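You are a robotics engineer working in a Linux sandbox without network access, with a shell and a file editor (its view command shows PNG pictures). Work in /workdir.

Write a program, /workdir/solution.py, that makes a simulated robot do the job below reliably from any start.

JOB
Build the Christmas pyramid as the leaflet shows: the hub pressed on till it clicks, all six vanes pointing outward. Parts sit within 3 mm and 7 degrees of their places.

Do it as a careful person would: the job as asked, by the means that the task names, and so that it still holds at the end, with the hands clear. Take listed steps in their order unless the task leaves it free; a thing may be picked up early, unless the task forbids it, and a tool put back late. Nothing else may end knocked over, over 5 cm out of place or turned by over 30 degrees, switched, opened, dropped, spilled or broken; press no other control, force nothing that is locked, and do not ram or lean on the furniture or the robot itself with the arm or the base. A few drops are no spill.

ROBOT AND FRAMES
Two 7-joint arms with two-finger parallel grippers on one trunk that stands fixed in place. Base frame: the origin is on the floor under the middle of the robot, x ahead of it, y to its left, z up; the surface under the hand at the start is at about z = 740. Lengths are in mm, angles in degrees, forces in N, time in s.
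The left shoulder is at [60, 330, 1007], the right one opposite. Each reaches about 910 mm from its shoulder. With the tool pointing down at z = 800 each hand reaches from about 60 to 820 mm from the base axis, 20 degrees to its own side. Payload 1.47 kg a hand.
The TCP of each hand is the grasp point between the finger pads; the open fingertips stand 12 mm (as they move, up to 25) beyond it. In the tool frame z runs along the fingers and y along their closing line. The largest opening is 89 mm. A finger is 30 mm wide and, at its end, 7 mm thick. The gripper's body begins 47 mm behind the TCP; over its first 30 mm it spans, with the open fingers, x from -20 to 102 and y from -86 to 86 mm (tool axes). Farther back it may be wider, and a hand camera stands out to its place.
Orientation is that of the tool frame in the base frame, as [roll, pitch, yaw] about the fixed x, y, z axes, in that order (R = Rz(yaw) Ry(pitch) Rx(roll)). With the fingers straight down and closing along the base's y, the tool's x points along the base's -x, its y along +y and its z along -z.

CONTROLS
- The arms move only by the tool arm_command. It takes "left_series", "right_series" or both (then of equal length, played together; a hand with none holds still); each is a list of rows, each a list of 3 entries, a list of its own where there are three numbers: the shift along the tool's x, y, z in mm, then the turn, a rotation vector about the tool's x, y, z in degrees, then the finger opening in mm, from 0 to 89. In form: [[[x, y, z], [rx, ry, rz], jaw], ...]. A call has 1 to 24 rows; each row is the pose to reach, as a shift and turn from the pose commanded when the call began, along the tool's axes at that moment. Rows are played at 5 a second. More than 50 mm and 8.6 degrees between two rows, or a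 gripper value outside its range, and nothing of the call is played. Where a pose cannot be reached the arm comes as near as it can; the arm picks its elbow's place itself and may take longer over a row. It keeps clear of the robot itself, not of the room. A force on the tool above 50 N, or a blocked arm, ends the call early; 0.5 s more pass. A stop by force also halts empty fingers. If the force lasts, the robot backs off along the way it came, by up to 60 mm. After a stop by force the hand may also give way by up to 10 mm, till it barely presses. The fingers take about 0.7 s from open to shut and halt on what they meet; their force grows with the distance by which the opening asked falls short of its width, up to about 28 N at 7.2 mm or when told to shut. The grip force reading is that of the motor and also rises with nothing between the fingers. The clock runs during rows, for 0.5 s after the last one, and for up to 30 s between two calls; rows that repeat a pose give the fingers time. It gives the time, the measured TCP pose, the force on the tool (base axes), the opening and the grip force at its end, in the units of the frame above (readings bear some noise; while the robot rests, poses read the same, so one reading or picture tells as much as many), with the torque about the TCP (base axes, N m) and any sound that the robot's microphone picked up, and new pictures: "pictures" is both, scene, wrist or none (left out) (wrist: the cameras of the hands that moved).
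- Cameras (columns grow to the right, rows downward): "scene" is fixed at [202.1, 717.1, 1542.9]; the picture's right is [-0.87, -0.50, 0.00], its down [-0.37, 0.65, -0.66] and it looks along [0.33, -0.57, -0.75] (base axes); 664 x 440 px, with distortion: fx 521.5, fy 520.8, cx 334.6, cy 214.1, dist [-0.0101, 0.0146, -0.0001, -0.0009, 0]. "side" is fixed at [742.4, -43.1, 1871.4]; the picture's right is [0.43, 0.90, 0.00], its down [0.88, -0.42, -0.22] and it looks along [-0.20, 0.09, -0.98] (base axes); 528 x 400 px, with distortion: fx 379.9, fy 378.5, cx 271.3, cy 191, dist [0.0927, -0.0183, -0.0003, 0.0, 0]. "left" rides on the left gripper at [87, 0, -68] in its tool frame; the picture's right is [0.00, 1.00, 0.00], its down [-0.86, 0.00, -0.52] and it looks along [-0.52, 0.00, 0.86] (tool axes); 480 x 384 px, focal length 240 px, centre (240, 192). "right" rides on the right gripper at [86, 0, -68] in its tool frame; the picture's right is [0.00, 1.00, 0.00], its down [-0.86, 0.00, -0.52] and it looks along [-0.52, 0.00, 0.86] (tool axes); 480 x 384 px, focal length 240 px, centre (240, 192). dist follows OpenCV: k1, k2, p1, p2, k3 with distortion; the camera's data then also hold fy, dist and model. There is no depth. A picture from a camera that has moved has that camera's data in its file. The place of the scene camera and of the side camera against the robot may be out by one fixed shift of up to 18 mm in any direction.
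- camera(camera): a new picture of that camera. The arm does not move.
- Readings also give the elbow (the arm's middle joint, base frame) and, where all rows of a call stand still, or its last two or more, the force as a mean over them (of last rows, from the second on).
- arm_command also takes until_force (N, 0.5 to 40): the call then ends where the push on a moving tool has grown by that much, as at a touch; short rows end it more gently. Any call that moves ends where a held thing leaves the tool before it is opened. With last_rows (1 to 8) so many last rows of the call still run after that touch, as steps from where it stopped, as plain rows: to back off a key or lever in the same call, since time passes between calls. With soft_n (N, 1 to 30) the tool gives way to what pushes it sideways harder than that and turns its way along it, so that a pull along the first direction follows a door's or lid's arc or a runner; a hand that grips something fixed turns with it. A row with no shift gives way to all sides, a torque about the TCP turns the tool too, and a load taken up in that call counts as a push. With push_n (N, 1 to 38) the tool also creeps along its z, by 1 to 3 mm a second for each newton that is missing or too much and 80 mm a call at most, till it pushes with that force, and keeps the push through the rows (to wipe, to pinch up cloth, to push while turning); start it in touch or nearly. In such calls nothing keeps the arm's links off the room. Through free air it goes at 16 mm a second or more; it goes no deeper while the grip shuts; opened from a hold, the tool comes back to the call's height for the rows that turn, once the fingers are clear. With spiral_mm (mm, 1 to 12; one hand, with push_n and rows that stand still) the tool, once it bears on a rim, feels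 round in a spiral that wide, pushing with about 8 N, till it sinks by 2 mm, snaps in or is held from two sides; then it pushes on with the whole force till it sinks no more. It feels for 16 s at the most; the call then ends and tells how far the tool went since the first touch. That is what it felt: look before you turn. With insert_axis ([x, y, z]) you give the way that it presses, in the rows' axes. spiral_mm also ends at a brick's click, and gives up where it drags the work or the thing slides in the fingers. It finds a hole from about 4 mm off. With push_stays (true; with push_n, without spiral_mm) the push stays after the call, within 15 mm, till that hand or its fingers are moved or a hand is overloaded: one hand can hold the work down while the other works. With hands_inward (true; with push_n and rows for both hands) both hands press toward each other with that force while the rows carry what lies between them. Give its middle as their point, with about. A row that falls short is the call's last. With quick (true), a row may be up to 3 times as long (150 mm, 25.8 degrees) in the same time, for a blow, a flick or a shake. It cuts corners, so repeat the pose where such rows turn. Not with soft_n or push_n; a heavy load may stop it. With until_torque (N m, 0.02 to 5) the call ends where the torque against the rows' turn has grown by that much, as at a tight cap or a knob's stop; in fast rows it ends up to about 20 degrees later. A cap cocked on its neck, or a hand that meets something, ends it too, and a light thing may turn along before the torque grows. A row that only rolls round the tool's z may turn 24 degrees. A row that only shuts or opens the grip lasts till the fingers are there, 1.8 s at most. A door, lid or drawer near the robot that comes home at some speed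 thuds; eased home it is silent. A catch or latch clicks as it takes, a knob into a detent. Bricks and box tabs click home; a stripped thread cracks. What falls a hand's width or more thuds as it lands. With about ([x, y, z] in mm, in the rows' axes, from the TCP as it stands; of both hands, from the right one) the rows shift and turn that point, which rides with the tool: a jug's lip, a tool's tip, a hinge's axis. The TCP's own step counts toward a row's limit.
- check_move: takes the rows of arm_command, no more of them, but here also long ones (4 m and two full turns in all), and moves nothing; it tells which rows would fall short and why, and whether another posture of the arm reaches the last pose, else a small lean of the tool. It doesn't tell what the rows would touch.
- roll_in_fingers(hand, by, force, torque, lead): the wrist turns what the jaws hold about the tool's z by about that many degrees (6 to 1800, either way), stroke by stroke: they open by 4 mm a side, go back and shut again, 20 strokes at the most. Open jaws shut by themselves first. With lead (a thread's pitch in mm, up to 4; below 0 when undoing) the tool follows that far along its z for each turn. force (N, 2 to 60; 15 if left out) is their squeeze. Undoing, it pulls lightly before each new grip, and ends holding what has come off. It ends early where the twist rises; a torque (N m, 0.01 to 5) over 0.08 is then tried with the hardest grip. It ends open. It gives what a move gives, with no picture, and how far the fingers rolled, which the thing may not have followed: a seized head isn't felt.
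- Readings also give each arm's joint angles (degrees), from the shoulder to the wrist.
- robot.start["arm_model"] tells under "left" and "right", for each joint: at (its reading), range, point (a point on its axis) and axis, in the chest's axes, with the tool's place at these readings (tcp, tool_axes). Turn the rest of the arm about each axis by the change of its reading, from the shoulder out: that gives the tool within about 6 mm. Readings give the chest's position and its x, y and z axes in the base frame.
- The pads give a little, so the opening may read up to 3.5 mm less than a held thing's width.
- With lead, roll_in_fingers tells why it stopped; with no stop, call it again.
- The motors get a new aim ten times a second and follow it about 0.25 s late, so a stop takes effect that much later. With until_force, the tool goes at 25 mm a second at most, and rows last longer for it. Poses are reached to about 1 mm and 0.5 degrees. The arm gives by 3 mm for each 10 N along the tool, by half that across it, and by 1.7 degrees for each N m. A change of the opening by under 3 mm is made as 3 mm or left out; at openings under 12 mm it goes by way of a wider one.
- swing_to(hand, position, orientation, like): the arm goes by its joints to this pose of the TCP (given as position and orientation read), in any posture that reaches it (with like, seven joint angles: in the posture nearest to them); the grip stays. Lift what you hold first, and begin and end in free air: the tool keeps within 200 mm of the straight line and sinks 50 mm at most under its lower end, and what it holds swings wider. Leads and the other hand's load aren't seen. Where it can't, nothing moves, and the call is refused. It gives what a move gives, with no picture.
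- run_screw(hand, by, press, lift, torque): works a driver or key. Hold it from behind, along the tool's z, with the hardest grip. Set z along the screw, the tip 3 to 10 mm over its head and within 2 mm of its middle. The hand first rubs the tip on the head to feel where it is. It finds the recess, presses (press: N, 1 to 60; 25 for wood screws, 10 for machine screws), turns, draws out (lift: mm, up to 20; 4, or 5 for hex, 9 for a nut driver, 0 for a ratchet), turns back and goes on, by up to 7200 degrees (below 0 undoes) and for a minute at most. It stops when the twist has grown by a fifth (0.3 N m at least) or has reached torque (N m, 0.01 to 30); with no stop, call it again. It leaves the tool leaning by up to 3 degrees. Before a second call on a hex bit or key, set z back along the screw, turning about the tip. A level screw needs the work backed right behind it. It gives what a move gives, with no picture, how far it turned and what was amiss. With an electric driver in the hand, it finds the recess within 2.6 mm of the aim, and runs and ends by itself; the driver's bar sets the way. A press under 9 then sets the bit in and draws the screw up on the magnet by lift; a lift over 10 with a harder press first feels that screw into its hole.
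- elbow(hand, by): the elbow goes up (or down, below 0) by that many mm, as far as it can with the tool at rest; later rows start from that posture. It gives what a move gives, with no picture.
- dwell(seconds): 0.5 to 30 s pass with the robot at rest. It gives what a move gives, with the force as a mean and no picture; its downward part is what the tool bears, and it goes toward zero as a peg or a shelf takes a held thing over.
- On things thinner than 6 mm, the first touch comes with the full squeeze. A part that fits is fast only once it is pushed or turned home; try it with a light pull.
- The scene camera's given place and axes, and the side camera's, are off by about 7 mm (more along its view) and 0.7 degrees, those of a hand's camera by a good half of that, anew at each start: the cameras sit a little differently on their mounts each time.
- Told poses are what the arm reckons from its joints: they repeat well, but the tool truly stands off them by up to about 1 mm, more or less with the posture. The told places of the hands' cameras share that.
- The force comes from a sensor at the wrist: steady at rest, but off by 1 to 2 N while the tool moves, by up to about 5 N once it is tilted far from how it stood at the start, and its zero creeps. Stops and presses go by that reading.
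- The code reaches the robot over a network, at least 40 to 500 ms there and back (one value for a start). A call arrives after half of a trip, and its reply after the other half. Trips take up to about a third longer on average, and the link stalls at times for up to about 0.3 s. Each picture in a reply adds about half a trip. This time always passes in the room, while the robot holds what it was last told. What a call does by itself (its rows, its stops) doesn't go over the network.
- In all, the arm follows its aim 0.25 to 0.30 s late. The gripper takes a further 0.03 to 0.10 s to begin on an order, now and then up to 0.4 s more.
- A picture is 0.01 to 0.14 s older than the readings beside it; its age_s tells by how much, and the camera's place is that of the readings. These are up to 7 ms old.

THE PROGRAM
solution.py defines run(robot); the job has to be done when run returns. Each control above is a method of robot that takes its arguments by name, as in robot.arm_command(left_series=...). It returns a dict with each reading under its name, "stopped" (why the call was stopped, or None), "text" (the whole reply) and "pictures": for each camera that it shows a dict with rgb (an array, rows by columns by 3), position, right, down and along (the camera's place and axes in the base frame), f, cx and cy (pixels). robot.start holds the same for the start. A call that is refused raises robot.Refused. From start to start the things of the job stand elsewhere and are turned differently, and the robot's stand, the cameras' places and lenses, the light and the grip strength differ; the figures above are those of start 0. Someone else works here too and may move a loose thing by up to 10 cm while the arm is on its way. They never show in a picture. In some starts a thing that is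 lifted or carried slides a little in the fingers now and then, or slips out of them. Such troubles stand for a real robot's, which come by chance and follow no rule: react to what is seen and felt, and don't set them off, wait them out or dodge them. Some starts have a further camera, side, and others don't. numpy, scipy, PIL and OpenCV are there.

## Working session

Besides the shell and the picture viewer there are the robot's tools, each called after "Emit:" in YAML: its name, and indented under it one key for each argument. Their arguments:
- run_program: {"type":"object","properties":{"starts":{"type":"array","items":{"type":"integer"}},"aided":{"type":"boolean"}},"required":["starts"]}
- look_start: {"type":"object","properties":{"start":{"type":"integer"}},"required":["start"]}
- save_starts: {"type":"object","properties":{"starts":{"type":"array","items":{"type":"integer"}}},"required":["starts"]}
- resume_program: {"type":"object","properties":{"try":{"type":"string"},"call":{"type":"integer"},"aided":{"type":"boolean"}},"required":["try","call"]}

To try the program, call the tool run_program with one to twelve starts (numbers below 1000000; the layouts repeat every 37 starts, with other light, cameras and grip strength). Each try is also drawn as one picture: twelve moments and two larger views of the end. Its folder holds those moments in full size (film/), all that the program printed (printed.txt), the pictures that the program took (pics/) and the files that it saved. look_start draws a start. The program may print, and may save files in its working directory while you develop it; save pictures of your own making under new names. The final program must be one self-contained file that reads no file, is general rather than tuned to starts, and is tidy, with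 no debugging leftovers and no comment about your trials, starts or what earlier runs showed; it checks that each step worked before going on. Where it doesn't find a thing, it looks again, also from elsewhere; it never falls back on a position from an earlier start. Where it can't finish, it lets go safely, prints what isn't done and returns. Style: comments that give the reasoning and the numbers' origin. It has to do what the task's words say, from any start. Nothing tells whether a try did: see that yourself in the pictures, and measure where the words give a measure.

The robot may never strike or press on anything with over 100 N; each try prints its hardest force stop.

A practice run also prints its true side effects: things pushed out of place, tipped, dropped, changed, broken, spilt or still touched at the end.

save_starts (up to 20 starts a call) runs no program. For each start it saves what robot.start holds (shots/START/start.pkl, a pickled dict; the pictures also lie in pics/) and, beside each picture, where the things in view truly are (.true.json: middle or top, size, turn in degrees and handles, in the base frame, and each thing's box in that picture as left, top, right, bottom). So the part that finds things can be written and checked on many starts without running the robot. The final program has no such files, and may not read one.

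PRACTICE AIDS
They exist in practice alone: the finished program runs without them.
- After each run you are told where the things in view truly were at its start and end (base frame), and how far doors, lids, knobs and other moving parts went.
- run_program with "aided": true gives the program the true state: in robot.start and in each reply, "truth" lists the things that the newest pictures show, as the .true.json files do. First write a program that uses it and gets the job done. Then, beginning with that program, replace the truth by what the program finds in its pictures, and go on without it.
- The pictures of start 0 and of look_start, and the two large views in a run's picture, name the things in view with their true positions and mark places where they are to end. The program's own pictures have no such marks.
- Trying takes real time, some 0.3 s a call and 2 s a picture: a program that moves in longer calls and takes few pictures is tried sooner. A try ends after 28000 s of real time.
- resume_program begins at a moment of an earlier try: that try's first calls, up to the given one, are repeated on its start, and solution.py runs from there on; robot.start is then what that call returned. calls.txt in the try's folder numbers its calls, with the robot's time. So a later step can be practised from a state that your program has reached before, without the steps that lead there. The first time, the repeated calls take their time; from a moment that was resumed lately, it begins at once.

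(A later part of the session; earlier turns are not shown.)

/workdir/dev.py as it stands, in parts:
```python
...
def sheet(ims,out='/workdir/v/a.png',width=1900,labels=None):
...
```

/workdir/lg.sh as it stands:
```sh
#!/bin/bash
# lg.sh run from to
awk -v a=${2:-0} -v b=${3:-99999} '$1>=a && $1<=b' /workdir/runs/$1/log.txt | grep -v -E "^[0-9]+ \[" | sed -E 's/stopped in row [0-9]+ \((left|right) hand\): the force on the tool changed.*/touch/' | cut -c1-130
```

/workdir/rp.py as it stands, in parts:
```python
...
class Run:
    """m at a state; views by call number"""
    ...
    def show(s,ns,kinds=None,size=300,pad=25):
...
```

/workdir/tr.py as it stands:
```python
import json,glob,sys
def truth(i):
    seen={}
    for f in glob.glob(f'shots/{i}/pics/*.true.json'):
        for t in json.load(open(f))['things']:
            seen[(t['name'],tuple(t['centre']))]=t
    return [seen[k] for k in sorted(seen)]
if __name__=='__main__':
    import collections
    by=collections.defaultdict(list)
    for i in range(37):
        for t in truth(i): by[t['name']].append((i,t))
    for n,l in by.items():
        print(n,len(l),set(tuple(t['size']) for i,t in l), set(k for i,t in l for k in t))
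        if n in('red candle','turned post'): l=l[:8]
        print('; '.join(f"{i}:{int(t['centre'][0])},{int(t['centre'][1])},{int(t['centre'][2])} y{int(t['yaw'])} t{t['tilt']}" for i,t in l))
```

Emit:
run_program:
  starts: [135,136,137,138,139,140,141,142,143,144,145,146]

```text
start 135: the program ran to its end; ended at 2102 s after 1063 calls; force stops 0; side effects: none; picture: runs/028_start135/film.png
truly, at the start (base frame, mm): pyramid base middle [608.0, 7.0, 760.0], turned -179.0 degrees; platter spindle middle [482.0, 400.0, 833.0], turned -77.0 degrees; little fir middle [455.0, 33.0, 770.0], turned 127.0 degrees; little fir middle [689.0, 217.0, 770.0], turned 72.0 degrees; little fir middle [463.0, -20.0, 770.0], turned -96.0 degrees; turned post middle [523.0, 210.0, 822.0], turned -90.0 degrees; turned post middle [523.0, 150.0, 822.0], turned -90.0 degrees; red bridge bar middle [356.0, -45.0, 748.0], turned -97.0 degrees; red candle middle [413.0, 270.0, 781.0], turned -90.0 degrees; red candle middle [413.0, 210.0, 781.0], turned -90.0 degrees; red candle middle [413.0, 150.0, 781.0], turned -90.0 degrees; red candle middle [468.0, 270.0, 781.0], turned -90.0 degrees; wooden vane middle [428.0, -482.0, 749.0], turned -104.0 degrees; wooden vane middle [614.0, -168.0, 749.0], turned -170.0 degrees; wooden vane middle [746.0, -421.0, 749.0], turned -166.0 degrees; wooden vane middle [408.0, -112.0, 749.0], turned 78.0 degrees
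truly, at the end (base frame, mm): pyramid base middle [608.0, 7.0, 760.0], turned -179.0 degrees; platter spindle middle [608.0, 7.0, 839.0], turned 121.0 degrees; little fir middle [636.0, 24.0, 801.0], turned 169.0 degrees; little fir middle [579.0, 22.0, 801.0], turned -3.0 degrees; little fir middle [609.0, -26.0, 801.0], turned 147.0 degrees; turned post middle [534.0, 5.0, 824.0], turned -111.0 degrees; turned post middle [682.0, 8.0, 824.0], turned 15.0 degrees; red bridge bar middle [608.0, 7.0, 892.0], turned -179.0 degrees; red candle middle [543.0, 69.0, 802.0], turned 58.0 degrees; red candle middle [545.0, -59.0, 802.0], turned -131.0 degrees; red candle middle [673.0, -56.0, 802.0], turned -170.0 degrees; red candle middle [671.0, 72.0, 802.0], turned 1.0 degrees; wooden vane middle [547.0, 4.0, 956.0], turned -177.0 degrees; wooden vane middle [580.0, -48.0, 956.0], turned -117.0 degrees; wooden vane middle [636.0, 61.0, 956.0], turned 63.0 degrees; wooden vane middle [641.0, -45.0, 956.0], turned -57.0 degrees
Trying again: the vane is not in its seat.
The pyramid is built.

start 136: the program ran to its end; ended at 1950 s after 1087 calls; force stops 0; side effects: none; picture: runs/028_start136/film.png
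truly, at the start (base frame, mm): pyramid base middle [451.0, -70.0, 760.0], turned 13.0 degrees; platter spindle middle [679.0, 168.0, 825.0], turned -115.0 degrees; little fir middle [263.0, 114.0, 770.0], turned 11.0 degrees; little fir middle [629.0, -52.0, 770.0], turned 123.0 degrees; little fir middle [288.0, 207.0, 751.0], turned -88.0 degrees; turned post middle [480.0, 150.0, 822.0], turned -90.0 degrees; turned post middle [481.0, 90.0, 822.0], turned -90.0 degrees; red bridge bar middle [286.0, -88.0, 748.0], turned 96.0 degrees; red candle middle [370.0, 209.0, 781.0], turned -90.0 degrees; red candle middle [370.0, 149.0, 781.0], turned -90.0 degrees; red candle middle [371.0, 89.0, 781.0], turned -90.0 degrees; red candle middle [425.0, 210.0, 781.0], turned -90.0 degrees; wooden vane middle [406.0, -239.0, 749.0], turned 146.0 degrees; wooden vane middle [643.0, -552.0, 761.0], turned 119.0 degrees; wooden vane middle [342.0, -325.0, 749.0], turned 1.0 degrees; wooden vane middle [351.0, -437.0, 749.0], turned -5.0 degrees
truly, at the end (base frame, mm): pyramid base middle [451.0, -70.0, 760.0], turned 13.0 degrees; platter spindle middle [451.0, -70.0, 839.0], turned 134.0 degrees; little fir middle [475.0, -47.0, 801.0], turned -31.0 degrees; little fir middle [459.0, -102.0, 801.0], turned -143.0 degrees; little fir middle [419.0, -61.0, 801.0], turned 130.0 degrees; turned post middle [523.0, -54.0, 824.0], turned -125.0 degrees; turned post middle [379.0, -86.0, 824.0], turned -118.0 degrees; red bridge bar middle [452.0, -70.0, 892.0], turned 13.0 degrees; red candle middle [403.0, -146.0, 802.0], turned 119.0 degrees; red candle middle [500.0, 6.0, 802.0], turned -40.0 degrees; red candle middle [528.0, -118.0, 802.0], turned -151.0 degrees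; red candle middle [375.0, -21.0, 802.0], turned 32.0 degrees; wooden vane middle [407.0, -28.0, 956.0], turned 136.0 degrees; wooden vane middle [510.0, -53.0, 956.0], turned 16.0 degrees; wooden vane middle [496.0, -112.0, 956.0], turned -44.0 degrees; wooden vane middle [465.0, -11.0, 956.0], turned 76.0 degrees
The pyramid is built.

start 137: the program ran to its end; ended at 1659 s after 1200 calls; force stops 0; side effects: none; picture: runs/028_start137/film.png
truly, at the start (base frame, mm): pyramid base middle [673.0, 0.0, 760.0], turned 175.0 degrees; platter spindle middle [649.0, 238.0, 838.0], turned -84.0 degrees; little fir middle [373.0, 48.0, 770.0], turned 167.0 degrees; little fir middle [470.0, 50.0, 770.0], turned 6.0 degrees; little fir middle [417.0, 360.0, 751.0], turned 8.0 degrees; turned post middle [563.0, 229.0, 822.0], turned -84.0 degrees; turned post middle [570.0, 169.0, 822.0], turned -84.0 degrees; red bridge bar middle [440.0, -99.0, 748.0], turned -120.0 degrees; red candle middle [447.0, 276.0, 781.0], turned -84.0 degrees; red candle middle [454.0, 217.0, 781.0], turned -84.0 degrees; red candle middle [460.0, 157.0, 781.0], turned -84.0 degrees; red candle middle [502.0, 282.0, 781.0], turned -84.0 degrees; wooden vane middle [725.0, -187.0, 749.0], turned -91.0 degrees; wooden vane middle [438.0, -235.0, 749.0], turned 5.0 degrees; wooden vane middle [520.0, -38.0, 749.0], turned 84.0 degrees; wooden vane middle [774.0, -430.0, 749.0], turned -141.0 degrees
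truly, at the end (base frame, mm): pyramid base middle [673.0, 0.0, 760.0], turned 175.0 degrees; platter spindle middle [673.0, 0.0, 839.0], turned 176.0 degrees; little fir middle [675.0, 33.0, 801.0], turned -99.0 degrees; little fir middle [701.0, -18.0, 801.0], turned -65.0 degrees; little fir middle [644.0, -15.0, 801.0], turned -163.0 degrees; turned post middle [600.0, 7.0, 824.0], turned -96.0 degrees; turned post middle [747.0, -7.0, 824.0], turned -165.0 degrees; red bridge bar middle [674.0, 0.0, 892.0], turned -5.0 degrees; red candle middle [603.0, -58.0, 802.0], turned 14.0 degrees; red candle middle [615.0, 70.0, 802.0], turned 112.0 degrees; red candle middle [731.0, -70.0, 802.0], turned -33.0 degrees; red candle middle [743.0, 58.0, 802.0], turned 16.0 degrees; wooden vane middle [646.0, 54.0, 956.0], turned 117.0 degrees; wooden vane middle [701.0, -55.0, 956.0], turned -63.0 degrees; wooden vane middle [707.0, 51.0, 956.0], turned 57.0 degrees; wooden vane middle [612.0, 3.0, 956.0], turned 177.0 degrees
Trying again: the left arm was stopped on its way: stopped (left hand): the held thing left the tool; the commanded pose is now the measured one.
Trying again: the fingers met something on their way to the vane.
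The pyramid is built.

start 138: the program ran to its end; ended at 2425 s after 1685 calls; force stops 0; side effects: none; picture: runs/028_start138/film.png
truly, at the start (base frame, mm): pyramid base middle [497.0, -35.0, 760.0], turned -91.0 degrees; platter spindle middle [536.0, 306.0, 833.0], turned -123.0 degrees; little fir middle [356.0, 350.0, 770.0], turned -58.0 degrees; little fir middle [332.0, 74.0, 770.0], turned 31.0 degrees; little fir middle [633.0, -72.0, 770.0], turned -26.0 degrees; turned post middle [473.0, 210.0, 822.0], turned -90.0 degrees; turned post middle [473.0, 150.0, 822.0], turned -90.0 degrees; red bridge bar middle [329.0, -75.0, 748.0], turned -87.0 degrees; red candle middle [363.0, 270.0, 781.0], turned -90.0 degrees; red candle middle [363.0, 210.0, 781.0], turned -90.0 degrees; red candle middle [363.0, 150.0, 781.0], turned -90.0 degrees; red candle middle [418.0, 270.0, 781.0], turned -90.0 degrees; wooden vane middle [424.0, -200.0, 760.0], turned -148.0 degrees; wooden vane middle [518.0, -257.0, 768.0], turned -90.0 degrees; wooden vane middle [629.0, -453.0, 749.0], turned -110.0 degrees; wooden vane middle [396.0, -407.0, 749.0], turned 63.0 degrees
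truly, at the end (base frame, mm): pyramid base middle [497.0, -35.0, 760.0], turned -91.0 degrees; platter spindle middle [497.0, -35.0, 839.0], turned -164.0 degrees; little fir middle [488.0, -3.0, 801.0], turned -146.0 degrees; little fir middle [474.0, -58.0, 801.0], turned -86.0 degrees; little fir middle [529.0, -43.0, 801.0], turned -139.0 degrees; turned post middle [495.0, -109.0, 824.0], turned -177.0 degrees; turned post middle [499.0, 39.0, 824.0], turned -110.0 degrees; red bridge bar middle [497.0, -35.0, 892.0], turned -92.0 degrees; red candle middle [434.0, 31.0, 802.0], turned 78.0 degrees; red candle middle [560.0, -100.0, 802.0], turned -79.0 degrees; red candle middle [563.0, 27.0, 802.0], turned -83.0 degrees; red candle middle [432.0, -98.0, 802.0], turned -124.0 degrees; wooden vane middle [541.0, -78.0, 956.0], turned -46.0 degrees; wooden vane middle [557.0, -20.0, 956.0], turned 14.0 degrees; wooden vane middle [629.0, -453.0, 749.0], turned -110.0 degrees; wooden vane middle [396.0, -407.0, 749.0], turned 63.0 degrees
 vane.
Trying again: the other hand did not get hold of the vane.
Trying again: the other hand did not get hold of the vane.
Trying again: the other hand did not get hold of the vane.
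Trying again: the other hand did not get hold of the vane.
Trying again: the other hand did not get hold of the vane.
Trying again: the other hand did not get hold of the vane.
Trying again: the other hand did not get hold of the vane.
Trying again: the other hand did not get hold of the vane.
Trying again: the other hand did not get hold of the vane.
Trying again: the other hand did not get hold of the vane.
Trying again: the other hand did not get hold of the vane.
Trying again: the other hand did not get hold of the vane.
Trying again: the other hand did not get hold of the vane.
Trying again: the other hand did not get hold of the vane.
Trying again: the other hand did not get hold of the vane.
Trying again: the other hand did not get hold of the vane.
Trying again: the other hand did not get hold of the vane.
Trying again: the other hand did not get hold of the vane.
Trying again: the other hand did not get hold of the vane.
Trying again: the other hand did not get hold of the vane.
Trying again: the other hand did not get hold of the vane.
Trying again: the other hand did not get hold of the vane.
Trying again: the other hand did not get hold of the vane.
Trying again: the other hand did not get hold of the vane.
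Trying again: the other hand did not get hold of the vane.
Trying again: the other hand did not get hold of the vane.
Trying again: the other hand did not get hold of the vane.
Trying again: the other hand did not get hold of the vane.
Trying again: the other hand did not get hold of the vane.
Trying again: the other hand did not get hold of the vane.
Trying again: the other hand did not get hold of the vane.
Trying again: the other hand did not get hold of the vane.
Trying again: the other hand did not get hold of the vane.
Trying again: the other hand did not get hold of the vane.
Trying again: the other hand did not get hold of the vane.
Trying again: the other hand did not get hold of the vane.
Trying again: the other hand did not get hold of the vane.
Trying again: the other hand did not get hold of the vane.
Trying again: the other hand did not get hold of the vane.
Trying again: the other hand did not get hold of the vane.
Trying again: the other hand did not get hold of the vane.
Trying again: the other hand did not get hold of the vane.
Not done: vane

start 139: the program ran to its end; ended at 1437 s after 1055 calls; force stops 0; side effects: none; picture: runs/028_start139/film.png
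truly, at the start (base frame, mm): pyramid base middle [693.0, -92.0, 760.0], turned -2.0 degrees; platter spindle middle [735.0, 365.0, 833.0], turned 135.0 degrees; little fir middle [828.0, -16.0, 770.0], turned -24.0 degrees; little fir middle [642.0, 35.0, 770.0], turned 109.0 degrees; little fir middle [585.0, 87.0, 770.0], turned -58.0 degrees; turned post middle [669.0, 254.0, 822.0], turned -101.0 degrees; turned post middle [657.0, 195.0, 822.0], turned -101.0 degrees; red bridge bar middle [520.0, -69.0, 748.0], turned -92.0 degrees; red candle middle [573.0, 334.0, 781.0], turned -101.0 degrees; red candle middle [561.0, 275.0, 781.0], turned -101.0 degrees; red candle middle [549.0, 217.0, 781.0], turned -101.0 degrees; red candle middle [626.0, 324.0, 781.0], turned -101.0 degrees; wooden vane middle [494.0, -288.0, 749.0], turned 163.0 degrees; wooden vane middle [880.0, -299.0, 749.0], turned 106.0 degrees; wooden vane middle [827.0, -149.0, 749.0], turned 77.0 degrees; wooden vane middle [644.0, -404.0, 768.0], turned -87.0 degrees
truly, at the end (base frame, mm): pyramid base middle [693.0, -92.0, 760.0], turned -2.0 degrees; platter spindle middle [693.0, -92.0, 839.0], turned 120.0 degrees; little fir middle [664.0, -75.0, 801.0], turned -23.0 degrees; little fir middle [721.0, -75.0, 801.0], turned 48.0 degrees; little fir middle [693.0, -125.0, 801.0], turned -98.0 degrees; turned post middle [619.0, -89.0, 824.0], turned -139.0 degrees; turned post middle [767.0, -94.0, 824.0], turned -180.0 degrees; red bridge bar middle [693.0, -92.0, 892.0], turned -2.0 degrees; red candle middle [759.0, -30.0, 802.0], turned 2.0 degrees; red candle middle [631.0, -26.0, 802.0], turned -129.0 degrees; red candle middle [755.0, -158.0, 802.0], turned -64.0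 degrees; red candle middle [627.0, -154.0, 802.0], turned 20.0 degrees; wooden vane middle [664.0, -146.0, 956.0], turned -118.0 degrees; wooden vane middle [632.0, -93.0, 956.0], turned -178.0 degrees; wooden vane middle [661.0, -40.0, 956.0], turned 122.0 degrees; wooden vane middle [725.0, -144.0, 956.0], turned -58.0 degrees
The pyramid is built.

start 140: the program ran to its end; ended at 1655 s after 1111 calls; force stops 0; side effects: none; picture: runs/028_start140/film.png
truly, at the start (base frame, mm): pyramid base middle [584.0, 59.0, 760.0], turned 178.0 degrees; platter spindle middle [657.0, 344.0, 833.0], turned 99.0 degrees; little fir middle [330.0, 200.0, 770.0], turned -122.0 degrees; little fir middle [729.0, 85.0, 770.0], turned -124.0 degrees; little fir middle [475.0, 406.0, 751.0], turned -33.0 degrees; turned post middle [514.0, 270.0, 822.0], turned -91.0 degrees; turned post middle [512.0, 210.0, 822.0], turned -91.0 degrees; red bridge bar middle [390.0, 69.0, 748.0], turned 67.0 degrees; red candle middle [405.0, 332.0, 781.0], turned -91.0 degrees; red candle middle [404.0, 272.0, 781.0], turned -91.0 degrees; red candle middle [402.0, 213.0, 781.0], turned -91.0 degrees; red candle middle [460.0, 331.0, 781.0], turned -91.0 degrees; wooden vane middle [666.0, -143.0, 749.0], turned -32.0 degrees; wooden vane middle [799.0, -249.0, 749.0], turned 46.0 degrees; wooden vane middle [405.0, -367.0, 749.0], turned -140.0 degrees; wooden vane middle [370.0, -197.0, 749.0], turned -126.0 degrees
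truly, at the end (base frame, mm): pyramid base middle [584.0, 59.0, 760.0], turned 178.0 degrees; platter spindle middle [584.0, 59.0, 839.0], turned 120.0 degrees; little fir middle [584.0, 26.0, 801.0], turned -170.0 degrees; little fir middle [613.0, 75.0, 801.0], turned -160.0 degrees; little fir middle [556.0, 75.0, 801.0], turned 4.0 degrees; turned post middle [510.0, 61.0, 824.0], turned -91.0 degrees; turned post middle [658.0, 57.0, 824.0], turned -132.0 degrees; red bridge bar middle [585.0, 59.0, 892.0], turned 178.0 degrees; red candle middle [519.0, -3.0, 802.0], turned -88.0 degrees; red candle middle [522.0, 124.0, 802.0], turned 84.0 degrees; red candle middle [646.0, -7.0, 802.0], turned -151.0 degrees; red candle middle [650.0, 121.0, 802.0], turned -54.0 degrees; wooden vane middle [616.0, 111.0, 956.0], turned 58.0 degrees; wooden vane middle [555.0, 114.0, 956.0], turned 118.0 degrees; wooden vane middle [523.0, 61.0, 956.0], turned 178.0 degrees; wooden vane middle [552.0, 7.0, 956.0], turned -122.0 degrees
The pyramid is built.

start 141: the program ran to its end; ended at 1571 s after 1095 calls; force stops 0; side effects: none; picture: runs/028_start141/film.png
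truly, at the start (base frame, mm): pyramid base middle [641.0, 0.0, 760.0], turned -61.0 degrees; platter spindle middle [739.0, 428.0, 825.0], turned 49.0 degrees; little fir middle [405.0, 292.0, 770.0], turned -31.0 degrees; little fir middle [552.0, 417.0, 770.0], turned 177.0 degrees; little fir middle [433.0, 94.0, 770.0], turned 141.0 degrees; turned post middle [598.0, 262.0, 822.0], turned -83.0 degrees; turned post middle [605.0, 202.0, 822.0], turned -83.0 degrees; red bridge bar middle [434.0, -27.0, 748.0], turned -115.0 degrees; red candle middle [481.0, 308.0, 781.0], turned -83.0 degrees; red candle middle [489.0, 248.0, 781.0], turned -83.0 degrees; red candle middle [496.0, 189.0, 781.0], turned -83.0 degrees; red candle middle [536.0, 315.0, 781.0], turned -83.0 degrees; wooden vane middle [447.0, -362.0, 749.0], turned -155.0 degrees; wooden vane middle [745.0, -186.0, 749.0], turned 96.0 degrees; wooden vane middle [810.0, -289.0, 749.0], turned 124.0 degrees; wooden vane middle [657.0, -438.0, 750.0], turned -13.0 degrees
truly, at the end (base frame, mm): pyramid base middle [641.0, 0.0, 760.0], turned -61.0 degrees; platter spindle middle [641.0, 0.0, 839.0], turned -3.0 degrees; little fir middle [640.0, -33.0, 801.0], turned -56.0 degrees; little fir middle [614.0, 17.0, 801.0], turned 57.0 degrees; little fir middle [670.0, 15.0, 801.0], turned -173.0 degrees; turned post middle [606.0, 64.0, 824.0], turned -108.0 degrees; turned post middle [677.0, -65.0, 824.0], turned -118.0 degrees; red bridge bar middle [642.0, 0.0, 892.0], turned -61.0 degrees; red candle middle [554.0, 25.0, 802.0], turned -132.0 degrees; red candle middle [728.0, -26.0, 802.0], turned 23.0 degrees; red candle middle [616.0, -87.0, 802.0], turned 86.0 degrees; red candle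 middle [667.0, 87.0, 802.0], turned -70.0 degrees; wooden vane middle [613.0, -54.0, 956.0], turned -118.0 degrees; wooden vane middle [580.0, -2.0, 956.0], turned -178.0 degrees; wooden vane middle [609.0, 52.0, 956.0], turned 122.0 degrees; wooden vane middle [670.0, 54.0, 956.0], turned 62.0 degrees
Trying again: the left arm was stopped on its way: stopped (left hand): the held thing left the tool; the commanded pose is now the measured one.
The pyramid is built.

start 142: the program ran to its end; ended at 1855 s after 1307 calls; force stops 0; side effects: none; picture: runs/028_start142/film.png
truly, at the start (base frame, mm): pyramid base middle [684.0, -17.0, 760.0], turned -109.0 degrees; platter spindle middle [794.0, 255.0, 833.0], turned 169.0 degrees; little fir middle [558.0, 364.0, 770.0], turned 157.0 degrees; little fir middle [605.0, 355.0, 770.0], turned 152.0 degrees; little fir middle [422.0, 194.0, 751.0], turned 86.0 degrees; turned post middle [623.0, 210.0, 822.0], turned -90.0 degrees; turned post middle [623.0, 150.0, 822.0], turned -90.0 degrees; red bridge bar middle [500.0, -7.0, 748.0], turned 109.0 degrees; red candle middle [513.0, 270.0, 781.0], turned -90.0 degrees; red candle middle [513.0, 210.0, 781.0], turned -90.0 degrees; red candle middle [513.0, 150.0, 781.0], turned -90.0 degrees; red candle middle [568.0, 270.0, 781.0], turned -90.0 degrees; wooden vane middle [740.0, -227.0, 760.0], turned -97.0 degrees; wooden vane middle [668.0, -257.0, 768.0], turned -90.0 degrees; wooden vane middle [503.0, -439.0, 749.0], turned -48.0 degrees; wooden vane middle [469.0, -306.0, 749.0], turned -153.0 degrees
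truly, at the end (base frame, mm): pyramid base middle [621.0, -24.0, 760.0], turned -111.0 degrees; platter spindle middle [622.0, -24.0, 839.0], turned -170.0 degrees; little fir middle [652.0, -35.0, 801.0], turned -135.0 degrees; little fir middle [616.0, 8.0, 801.0], turned 149.0 degrees; little fir middle [597.0, -46.0, 801.0], turned -107.0 degrees; turned post middle [648.0, 45.0, 824.0], turned 5.0 degrees; turned post middle [595.0, -93.0, 824.0], turned -124.0 degrees; red bridge bar middle [622.0, -25.0, 892.0], turned 69.0 degrees; red candle middle [704.0, 12.0, 802.0], turned -49.0 degrees; red candle middle [585.0, 58.0, 802.0], turned 91.0 degrees; red candle middle [658.0, -107.0, 802.0], turned -52.0 degrees; red candle middle [539.0, -61.0, 802.0], turned 119.0 degrees; wooden vane middle [649.0, 31.0, 956.0], turned 64.0 degrees; wooden vane middle [657.0, -75.0, 956.0], turned -56.0 degrees; wooden vane middle [588.0, 26.0, 956.0], turned 124.0 degrees; wooden vane middle [596.0, -80.0, 956.0], turned -116.0 degrees
Trying again: the fir does not find its hole.
The pyramid is built.

start 143: the program ran to its end; ended at 1576 s after 1074 calls; force stops 0; side effects: none; picture: runs/028_start143/film.png
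truly, at the start (base frame, mm): pyramid base middle [657.0, 31.0, 760.0], turned -177.0 degrees; platter spindle middle [726.0, 402.0, 833.0], turned -59.0 degrees; little fir middle [495.0, 140.0, 770.0], turned 118.0 degrees; little fir middle [728.0, 207.0, 770.0], turned 79.0 degrees; little fir middle [651.0, 164.0, 770.0], turned -141.0 degrees; turned post middle [589.0, 346.0, 822.0], turned -87.0 degrees; turned post middle [593.0, 286.0, 822.0], turned -87.0 degrees; red bridge bar middle [466.0, 6.0, 748.0], turned -81.0 degrees; red candle middle [476.0, 399.0, 781.0], turned -87.0 degrees; red candle middle [479.0, 339.0, 781.0], turned -87.0 degrees; red candle middle [483.0, 279.0, 781.0], turned -87.0 degrees; red candle middle [531.0, 403.0, 781.0], turned -87.0 degrees; wooden vane middle [603.0, -157.0, 768.0], turned -90.0 degrees; wooden vane middle [557.0, -363.0, 749.0], turned 88.0 degrees; wooden vane middle [769.0, -223.0, 760.0], turned 153.0 degrees; wooden vane middle [503.0, -308.0, 749.0], turned -57.0 degrees
truly, at the end (base frame, mm): pyramid base middle [657.0, 31.0, 760.0], turned -177.0 degrees; platter spindle middle [658.0, 31.0, 839.0], turned -118.0 degrees; little fir middle [628.0, 46.0, 801.0], turned 45.0 degrees; little fir middle [659.0, -2.0, 801.0], turned -144.0 degrees; little fir middle [685.0, 48.0, 801.0], turned -138.0 degrees; turned post middle [584.0, 27.0, 824.0], turned -114.0 degrees; turned post middle [732.0, 35.0, 824.0], turned -19.0 degrees; red bridge bar middle [658.0, 31.0, 892.0], turned -177.0 degrees; red candle middle [590.0, 92.0, 802.0], turned -4.0 degrees; red candle middle [597.0, -36.0, 802.0], turned 106.0 degrees; red candle middle [725.0, -30.0, 802.0], turned -114.0 degrees;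 red candle middle [718.0, 98.0, 802.0], turned 43.0 degrees; wooden vane middle [719.0, 29.0, 956.0], turned -1.0 degrees; wooden vane middle [629.0, 85.0, 956.0], turned 119.0 degrees; wooden vane middle [690.0, 83.0, 956.0], turned 59.0 degrees; wooden vane middle [687.0, -23.0, 956.0], turned -61.0 degrees
The pyramid is built.

start 144: the program ran to its end; ended at 1799 s after 988 calls; force stops 0; side effects: none; picture: runs/028_start144/film.png
truly, at the start (base frame, mm): pyramid base middle [553.0, -64.0, 760.0], turned -84.0 degrees; platter spindle middle [429.0, 383.0, 833.0], turned -102.0 degrees; little fir middle [631.0, 364.0, 770.0], turned 93.0 degrees; little fir middle [445.0, 80.0, 770.0], turned -174.0 degrees; little fir middle [362.0, 140.0, 770.0], turned 80.0 degrees; turned post middle [558.0, 205.0, 822.0], turned -91.0 degrees; turned post middle [558.0, 145.0, 822.0], turned -91.0 degrees; red bridge bar middle [407.0, -45.0, 748.0], turned 80.0 degrees; red candle middle [449.0, 266.0, 781.0], turned -91.0 degrees; red candle middle [448.0, 206.0, 781.0], turned -91.0 degrees; red candle middle [448.0, 146.0, 781.0], turned -91.0 degrees; red candle middle [504.0, 266.0, 781.0], turned -91.0 degrees; wooden vane middle [533.0, -230.0, 760.0], turned -6.0 degrees; wooden vane middle [783.0, -258.0, 749.0], turned 99.0 degrees; wooden vane middle [703.0, -116.0, 749.0], turned 115.0 degrees; wooden vane middle [420.0, -324.0, 749.0], turned -162.0 degrees
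truly, at the end (base frame, mm): pyramid base middle [554.0, -64.0, 760.0], turned -84.0 degrees; platter spindle middle [554.0, -64.0, 839.0], turned 95.0 degrees; little fir middle [540.0, -94.0, 801.0], turned 114.0 degrees; little fir middle [587.0, -61.0, 801.0], turned 168.0 degrees; little fir middle [535.0, -37.0, 801.0], turned -130.0 degrees; turned post middle [546.0, 10.0, 824.0], turned -90.0 degrees; turned post middle [561.0, -138.0, 824.0], turned -114.0 degrees; red bridge bar middle [554.0, -64.0, 892.0], turned 96.0 degrees; red candle middle [484.0, -7.0, 802.0], turned 169.0 degrees; red candle middle [624.0, -121.0, 802.0], turned -34.0 degrees; red candle middle [496.0, -134.0, 802.0], turned 137.0 degrees; red candle middle [611.0, 6.0, 802.0], turned -52.0 degrees; wooden vane middle [605.0, -30.0, 956.0], turned 35.0 degrees; wooden vane middle [504.0, -99.0, 956.0], turned -145.0 degrees; wooden vane middle [499.0, -39.0, 956.0], turned 155.0 degrees; wooden vane middle [550.0, -3.0, 956.0], turned 95.0 degrees
The pyramid is built.

start 145: the program ran to its end; ended at 1798 s after 1207 calls; force stops 0; side effects: none; picture: runs/028_start145/film.png
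truly, at the start (base frame, mm): pyramid base middle [691.0, -48.0, 760.0], turned 65.0 degrees; platter spindle middle [782.0, 277.0, 833.0], turned -125.0 degrees; little fir middle [541.0, 359.0, 770.0], turned 67.0 degrees; little fir middle [440.0, 233.0, 770.0], turned -141.0 degrees; little fir middle [648.0, 390.0, 770.0], turned 45.0 degrees; turned post middle [643.0, 204.0, 822.0], turned -99.0 degrees; turned post middle [634.0, 145.0, 822.0], turned -99.0 degrees; red bridge bar middle [491.0, -69.0, 748.0], turned 73.0 degrees; red candle middle [544.0, 281.0, 781.0], turned -99.0 degrees; red candle middle [534.0, 222.0, 781.0], turned -99.0 degrees; red candle middle [525.0, 162.0, 781.0], turned -99.0 degrees; red candle middle [598.0, 272.0, 781.0], turned -99.0 degrees; wooden vane middle [802.0, -233.0, 749.0], turned 96.0 degrees; wooden vane middle [452.0, -319.0, 749.0], turned 88.0 degrees; wooden vane middle [733.0, -257.0, 768.0], turned -90.0 degrees; wooden vane middle [500.0, -434.0, 749.0], turned -109.0 degrees
truly, at the end (base frame, mm): pyramid base middle [651.0, -55.0, 760.0], turned 61.0 degrees; platter spindle middle [652.0, -55.0, 839.0], turned -180.0 degrees; little fir middle [623.0, -72.0, 801.0], turned -88.0 degrees; little fir middle [680.0, -72.0, 801.0], turned -168.0 degrees; little fir middle [652.0, -23.0, 801.0], turned 15.0 degrees; turned post middle [615.0, -120.0, 824.0], turned -116.0 degrees; turned post middle [687.0, 9.0, 824.0], turned 174.0 degrees; red bridge bar middle [652.0, -55.0, 892.0], turned 61.0 degrees; red candle middle [627.0, 32.0, 802.0], turned 145.0 degrees; red candle middle [676.0, -142.0, 802.0], turned -61.0 degrees; red candle middle [738.0, -30.0, 802.0], turned -130.0 degrees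; red candle middle [564.0, -80.0, 802.0], turned 102.0 degrees; wooden vane middle [623.0, -109.0, 956.0], turned -119.0 degrees; wooden vane middle [620.0, -3.0, 956.0], turned 121.0 degrees; wooden vane middle [684.0, -108.0, 956.0], turned -59.0 degrees; wooden vane middle [681.0, -2.0, 956.0], turned 61.0 degrees
Trying again: the candle does not find its hole.
The pyramid is built.

start 146: the program ran to its end; ended at 1821 s after 1072 calls; force stops 0; side effects: none; picture: runs/028_start146/film.png
truly, at the start (base frame, mm): pyramid base middle [626.0, 36.0, 760.0], turned -82.0 degrees; platter spindle middle [678.0, 415.0, 833.0], turned 158.0 degrees; little fir middle [587.0, 450.0, 770.0], turned 89.0 degrees; little fir middle [394.0, 382.0, 770.0], turned 180.0 degrees; little fir middle [466.0, 455.0, 751.0], turned 7.0 degrees; turned post middle [573.0, 310.0, 822.0], turned -90.0 degrees; turned post middle [573.0, 250.0, 822.0], turned -90.0 degrees; red bridge bar middle [430.0, 66.0, 748.0], turned 77.0 degrees; red candle middle [463.0, 370.0, 781.0], turned -90.0 degrees; red candle middle [463.0, 310.0, 781.0], turned -90.0 degrees; red candle middle [463.0, 250.0, 781.0], turned -90.0 degrees; red candle middle [518.0, 370.0, 781.0], turned -90.0 degrees; wooden vane middle [504.0, -153.0, 760.0], turned 16.0 degrees; wooden vane middle [593.0, -190.0, 768.0], turned -93.0 degrees; wooden vane middle [869.0, -209.0, 749.0], turned 6.0 degrees; wooden vane middle [427.0, -245.0, 749.0], turned -92.0 degrees
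truly, at the end (base frame, mm): pyramid base middle [626.0, 36.0, 760.0], turned -82.0 degrees; platter spindle middle [627.0, 35.0, 839.0], turned 100.0 degrees; little fir middle [659.0, 41.0, 801.0], turned -164.0 degrees; little fir middle [616.0, 4.0, 801.0], turned 55.0 degrees; little fir middle [605.0, 61.0, 801.0], turned 141.0 degrees; turned post middle [616.0, 109.0, 824.0], turned -96.0 degrees; turned post middle [637.0, -38.0, 824.0], turned -106.0 degrees; red bridge bar middle [627.0, 35.0, 892.0], turned 98.0 degrees; red candle middle [699.0, -19.0, 802.0], turned -16.0 degrees; red candle middle [572.0, -37.0, 802.0], turned 125.0 degrees; red candle middle [554.0, 90.0, 802.0], turned 175.0 degrees; red candle middle [681.0, 108.0, 802.0], turned 62.0 degrees; wooden vane middle [674.0, 73.0, 956.0], turned 39.0 degrees; wooden vane middle [684.0, 13.0, 956.0], turned -21.0 degrees; wooden vane middle [569.0, 57.0, 956.0], turned 159.0 degrees; wooden vane middle [579.0, -3.0, 956.0], turned -141.0 degrees
The pyramid is built.
```

```bash
cd /workdir && grep -l CRASH runs/028*/log.txt; n=$(grep -m1 "did not get hold" runs/028_start138/log.txt | cut -d' ' -f1); ./lg.sh 028_start138 $((n-45)) $((n+50)) | cut -c1-115; grep "deliver" runs/028_start138/log.txt | tail -44 | awk '{print $4}' | sed 's/.*=>//' | tr '\n' ' ' | cut -c1-700
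```

```text
842 work [0.97 0.73] slip [-0.3 0. -0.2 -0. 0.6 -0.4] h 20.8
842 line_up off [0.3 0.1 6.3] [-0.8 -0.3 0.4]
845 lower to -2.0 got 0.8 [-0.7 0.3 4.6]
848 work [0.94 0.68] slip [-0.4 0.1 -0.4 -0.1 0. 0. ] h 0.7
853 seated merit 0.75 [-0.4 0.2 0.3] [ 0.9 3.2 -0.1]
853 vane t=1238 cpu 244 4.7 rw2l150t42(1.2,0.9)=>lw9l0t0(0.2,0.9) [ 367. -302. 749.] tilt 87
857 confirm vane merit 0.90 moved 0.9
860 confirm vane merit 0.81 moved 0.9
863 reach_in short 0.6 [-0.5 -1.3 0.6]
864 pinch width 2.5 of 2.4 [-0.4 -1. 0.8]
868 held merit 0.54 [ 0. 0.3 0. -0.4 0. 0.3] width 2.5
868 deliver 2.6 rw2l150t43(0.0,0.0)=>lw9l0t0(0.2,0.9)
876 held merit 0.25 [-0. 0.4 -0. -0.3 -0. 0.7] width 2.5
882 taker sees 0.28 [2.4 6.5 3.2 0.2 0.9 1. ]
884 MISHAP the other hand did not get hold of the vane
886 held merit 0.49 [-0.1 0.3 0. -0.2 -0.1 0.6] width 2.5
886 deliver 2.9 rw2l150t88(0.0,0.0)=>lw9l0t0(0.2,1.3)
893 held merit 0.26 [-0.2 0.3 0.1 -0.1 -0.1 0.5] width 2.5
899 taker sees 0.25 [-0.8 0.9 0.6 -0.1 0.3 -0. ]
901 MISHAP the other hand did not get hold of the vane
903 SLID 0.50 -> 0.75 [ 1.5 -0.2 0. 0.4 2.6 -0. ]
903 held merit 0.75 [ 1.5 -0.2 0. 0.4 2.6 -0. ] width 2.5
903 deliver 2.8 rw2l150t88(0.0,0.0)=>lw6l10t10(0.3,1.0)
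910 held merit 0.38 [ 0.1 -0.2 -0.6 0. 0.6 0.2] width 2.5
914 taker sees 0.40 [ 7.9 -2.3 -0.8 0.2 0.6 1.1]
917 reach_in short 0.9 [-0.3 -0.4 0.3]
918 pinch width 0.0 of 5.8 [-0.4 -0.5 0.4]
921 MISHAP the other hand did not get hold of the vane
923 held merit 0.72 [ 0. -0.2 -0. -0.1 0. 0.1] width 2.5
923 deliver 3.1 rw2l150t92(0.0,0.0)=>lw6l-20t20(0.4,1.2)
930 held merit 0.38 [ 0. 0.3 0.1 -0. -0. 0.4] width 2.5
934 taker sees 0.36 [4.6 1.5 1.3 0.2 0.3 0.5]
lw9l0t95(0.0,0.0)-lw9l0t0(0.0,0.7) lw9l0t0(0.2,0.9) lw9l0t0(0.2,1.3) lw6l10t10(0.3,1.0) lw6l-20t20(0.4,1.2) lw9l0t0(0.9,1.0) lw6l10t10(0.1,1.8) lw9l0t0(0.9,1.2) lw6l10t10(1.0,1.1) lw9l-40t40(0.2,2.0) lw6l-20t20(1.1,1.4) lw9l0t0(1.6,1.0) lw6l10t10(0.8,1.8) lw9l0t0(1.6,1.2) lw6l10t10(1.7,1.1) lw9l-40t40(0.9,2.0) lw6l40t40(0.1,3.0) lw6l-20t20(1.8,1.2) lw9l0t0(2.3,1.0) lw6l10t10(1.5,1.8) lw9l0t0(2.3,1.2) lw9l50t50(0.2,3.2) lw6l10t10(2.4,1.2) lw9l-40t40(1.6,2.0) lw6l40t40(0.8,3.0) lw6l-20t20(2.5,1.2) lw9l0t0(3.0,1.0) lw6l10t10(2.2,1.8) lw9l0t0(3.0,1.2) lw9l50t50(0.9,3.2) lw6l10t10(3.1,1.2) lw9l-40t40(2.3,2.0) lw6l40t40(1.5,3.0) lw6l-20t20(3.2,1.2) lw9l0t0(3.7,1.0) lw6l10t10(2.9,1.8) lw9l0t0(3.7,1
```

```bash
cd /workdir && export OMP_NUM_THREADS=1 OPENBLAS_NUM_THREADS=1 && cat > q25.py <<'E'
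from rp import *
R=Run('028_start138')
ims,l=R.show([868,876,882,903,910,914],size=330,pad=45)
sheet(ims,labels=l,width=1500)
E
python q25.py
```

```text
(no output)
```

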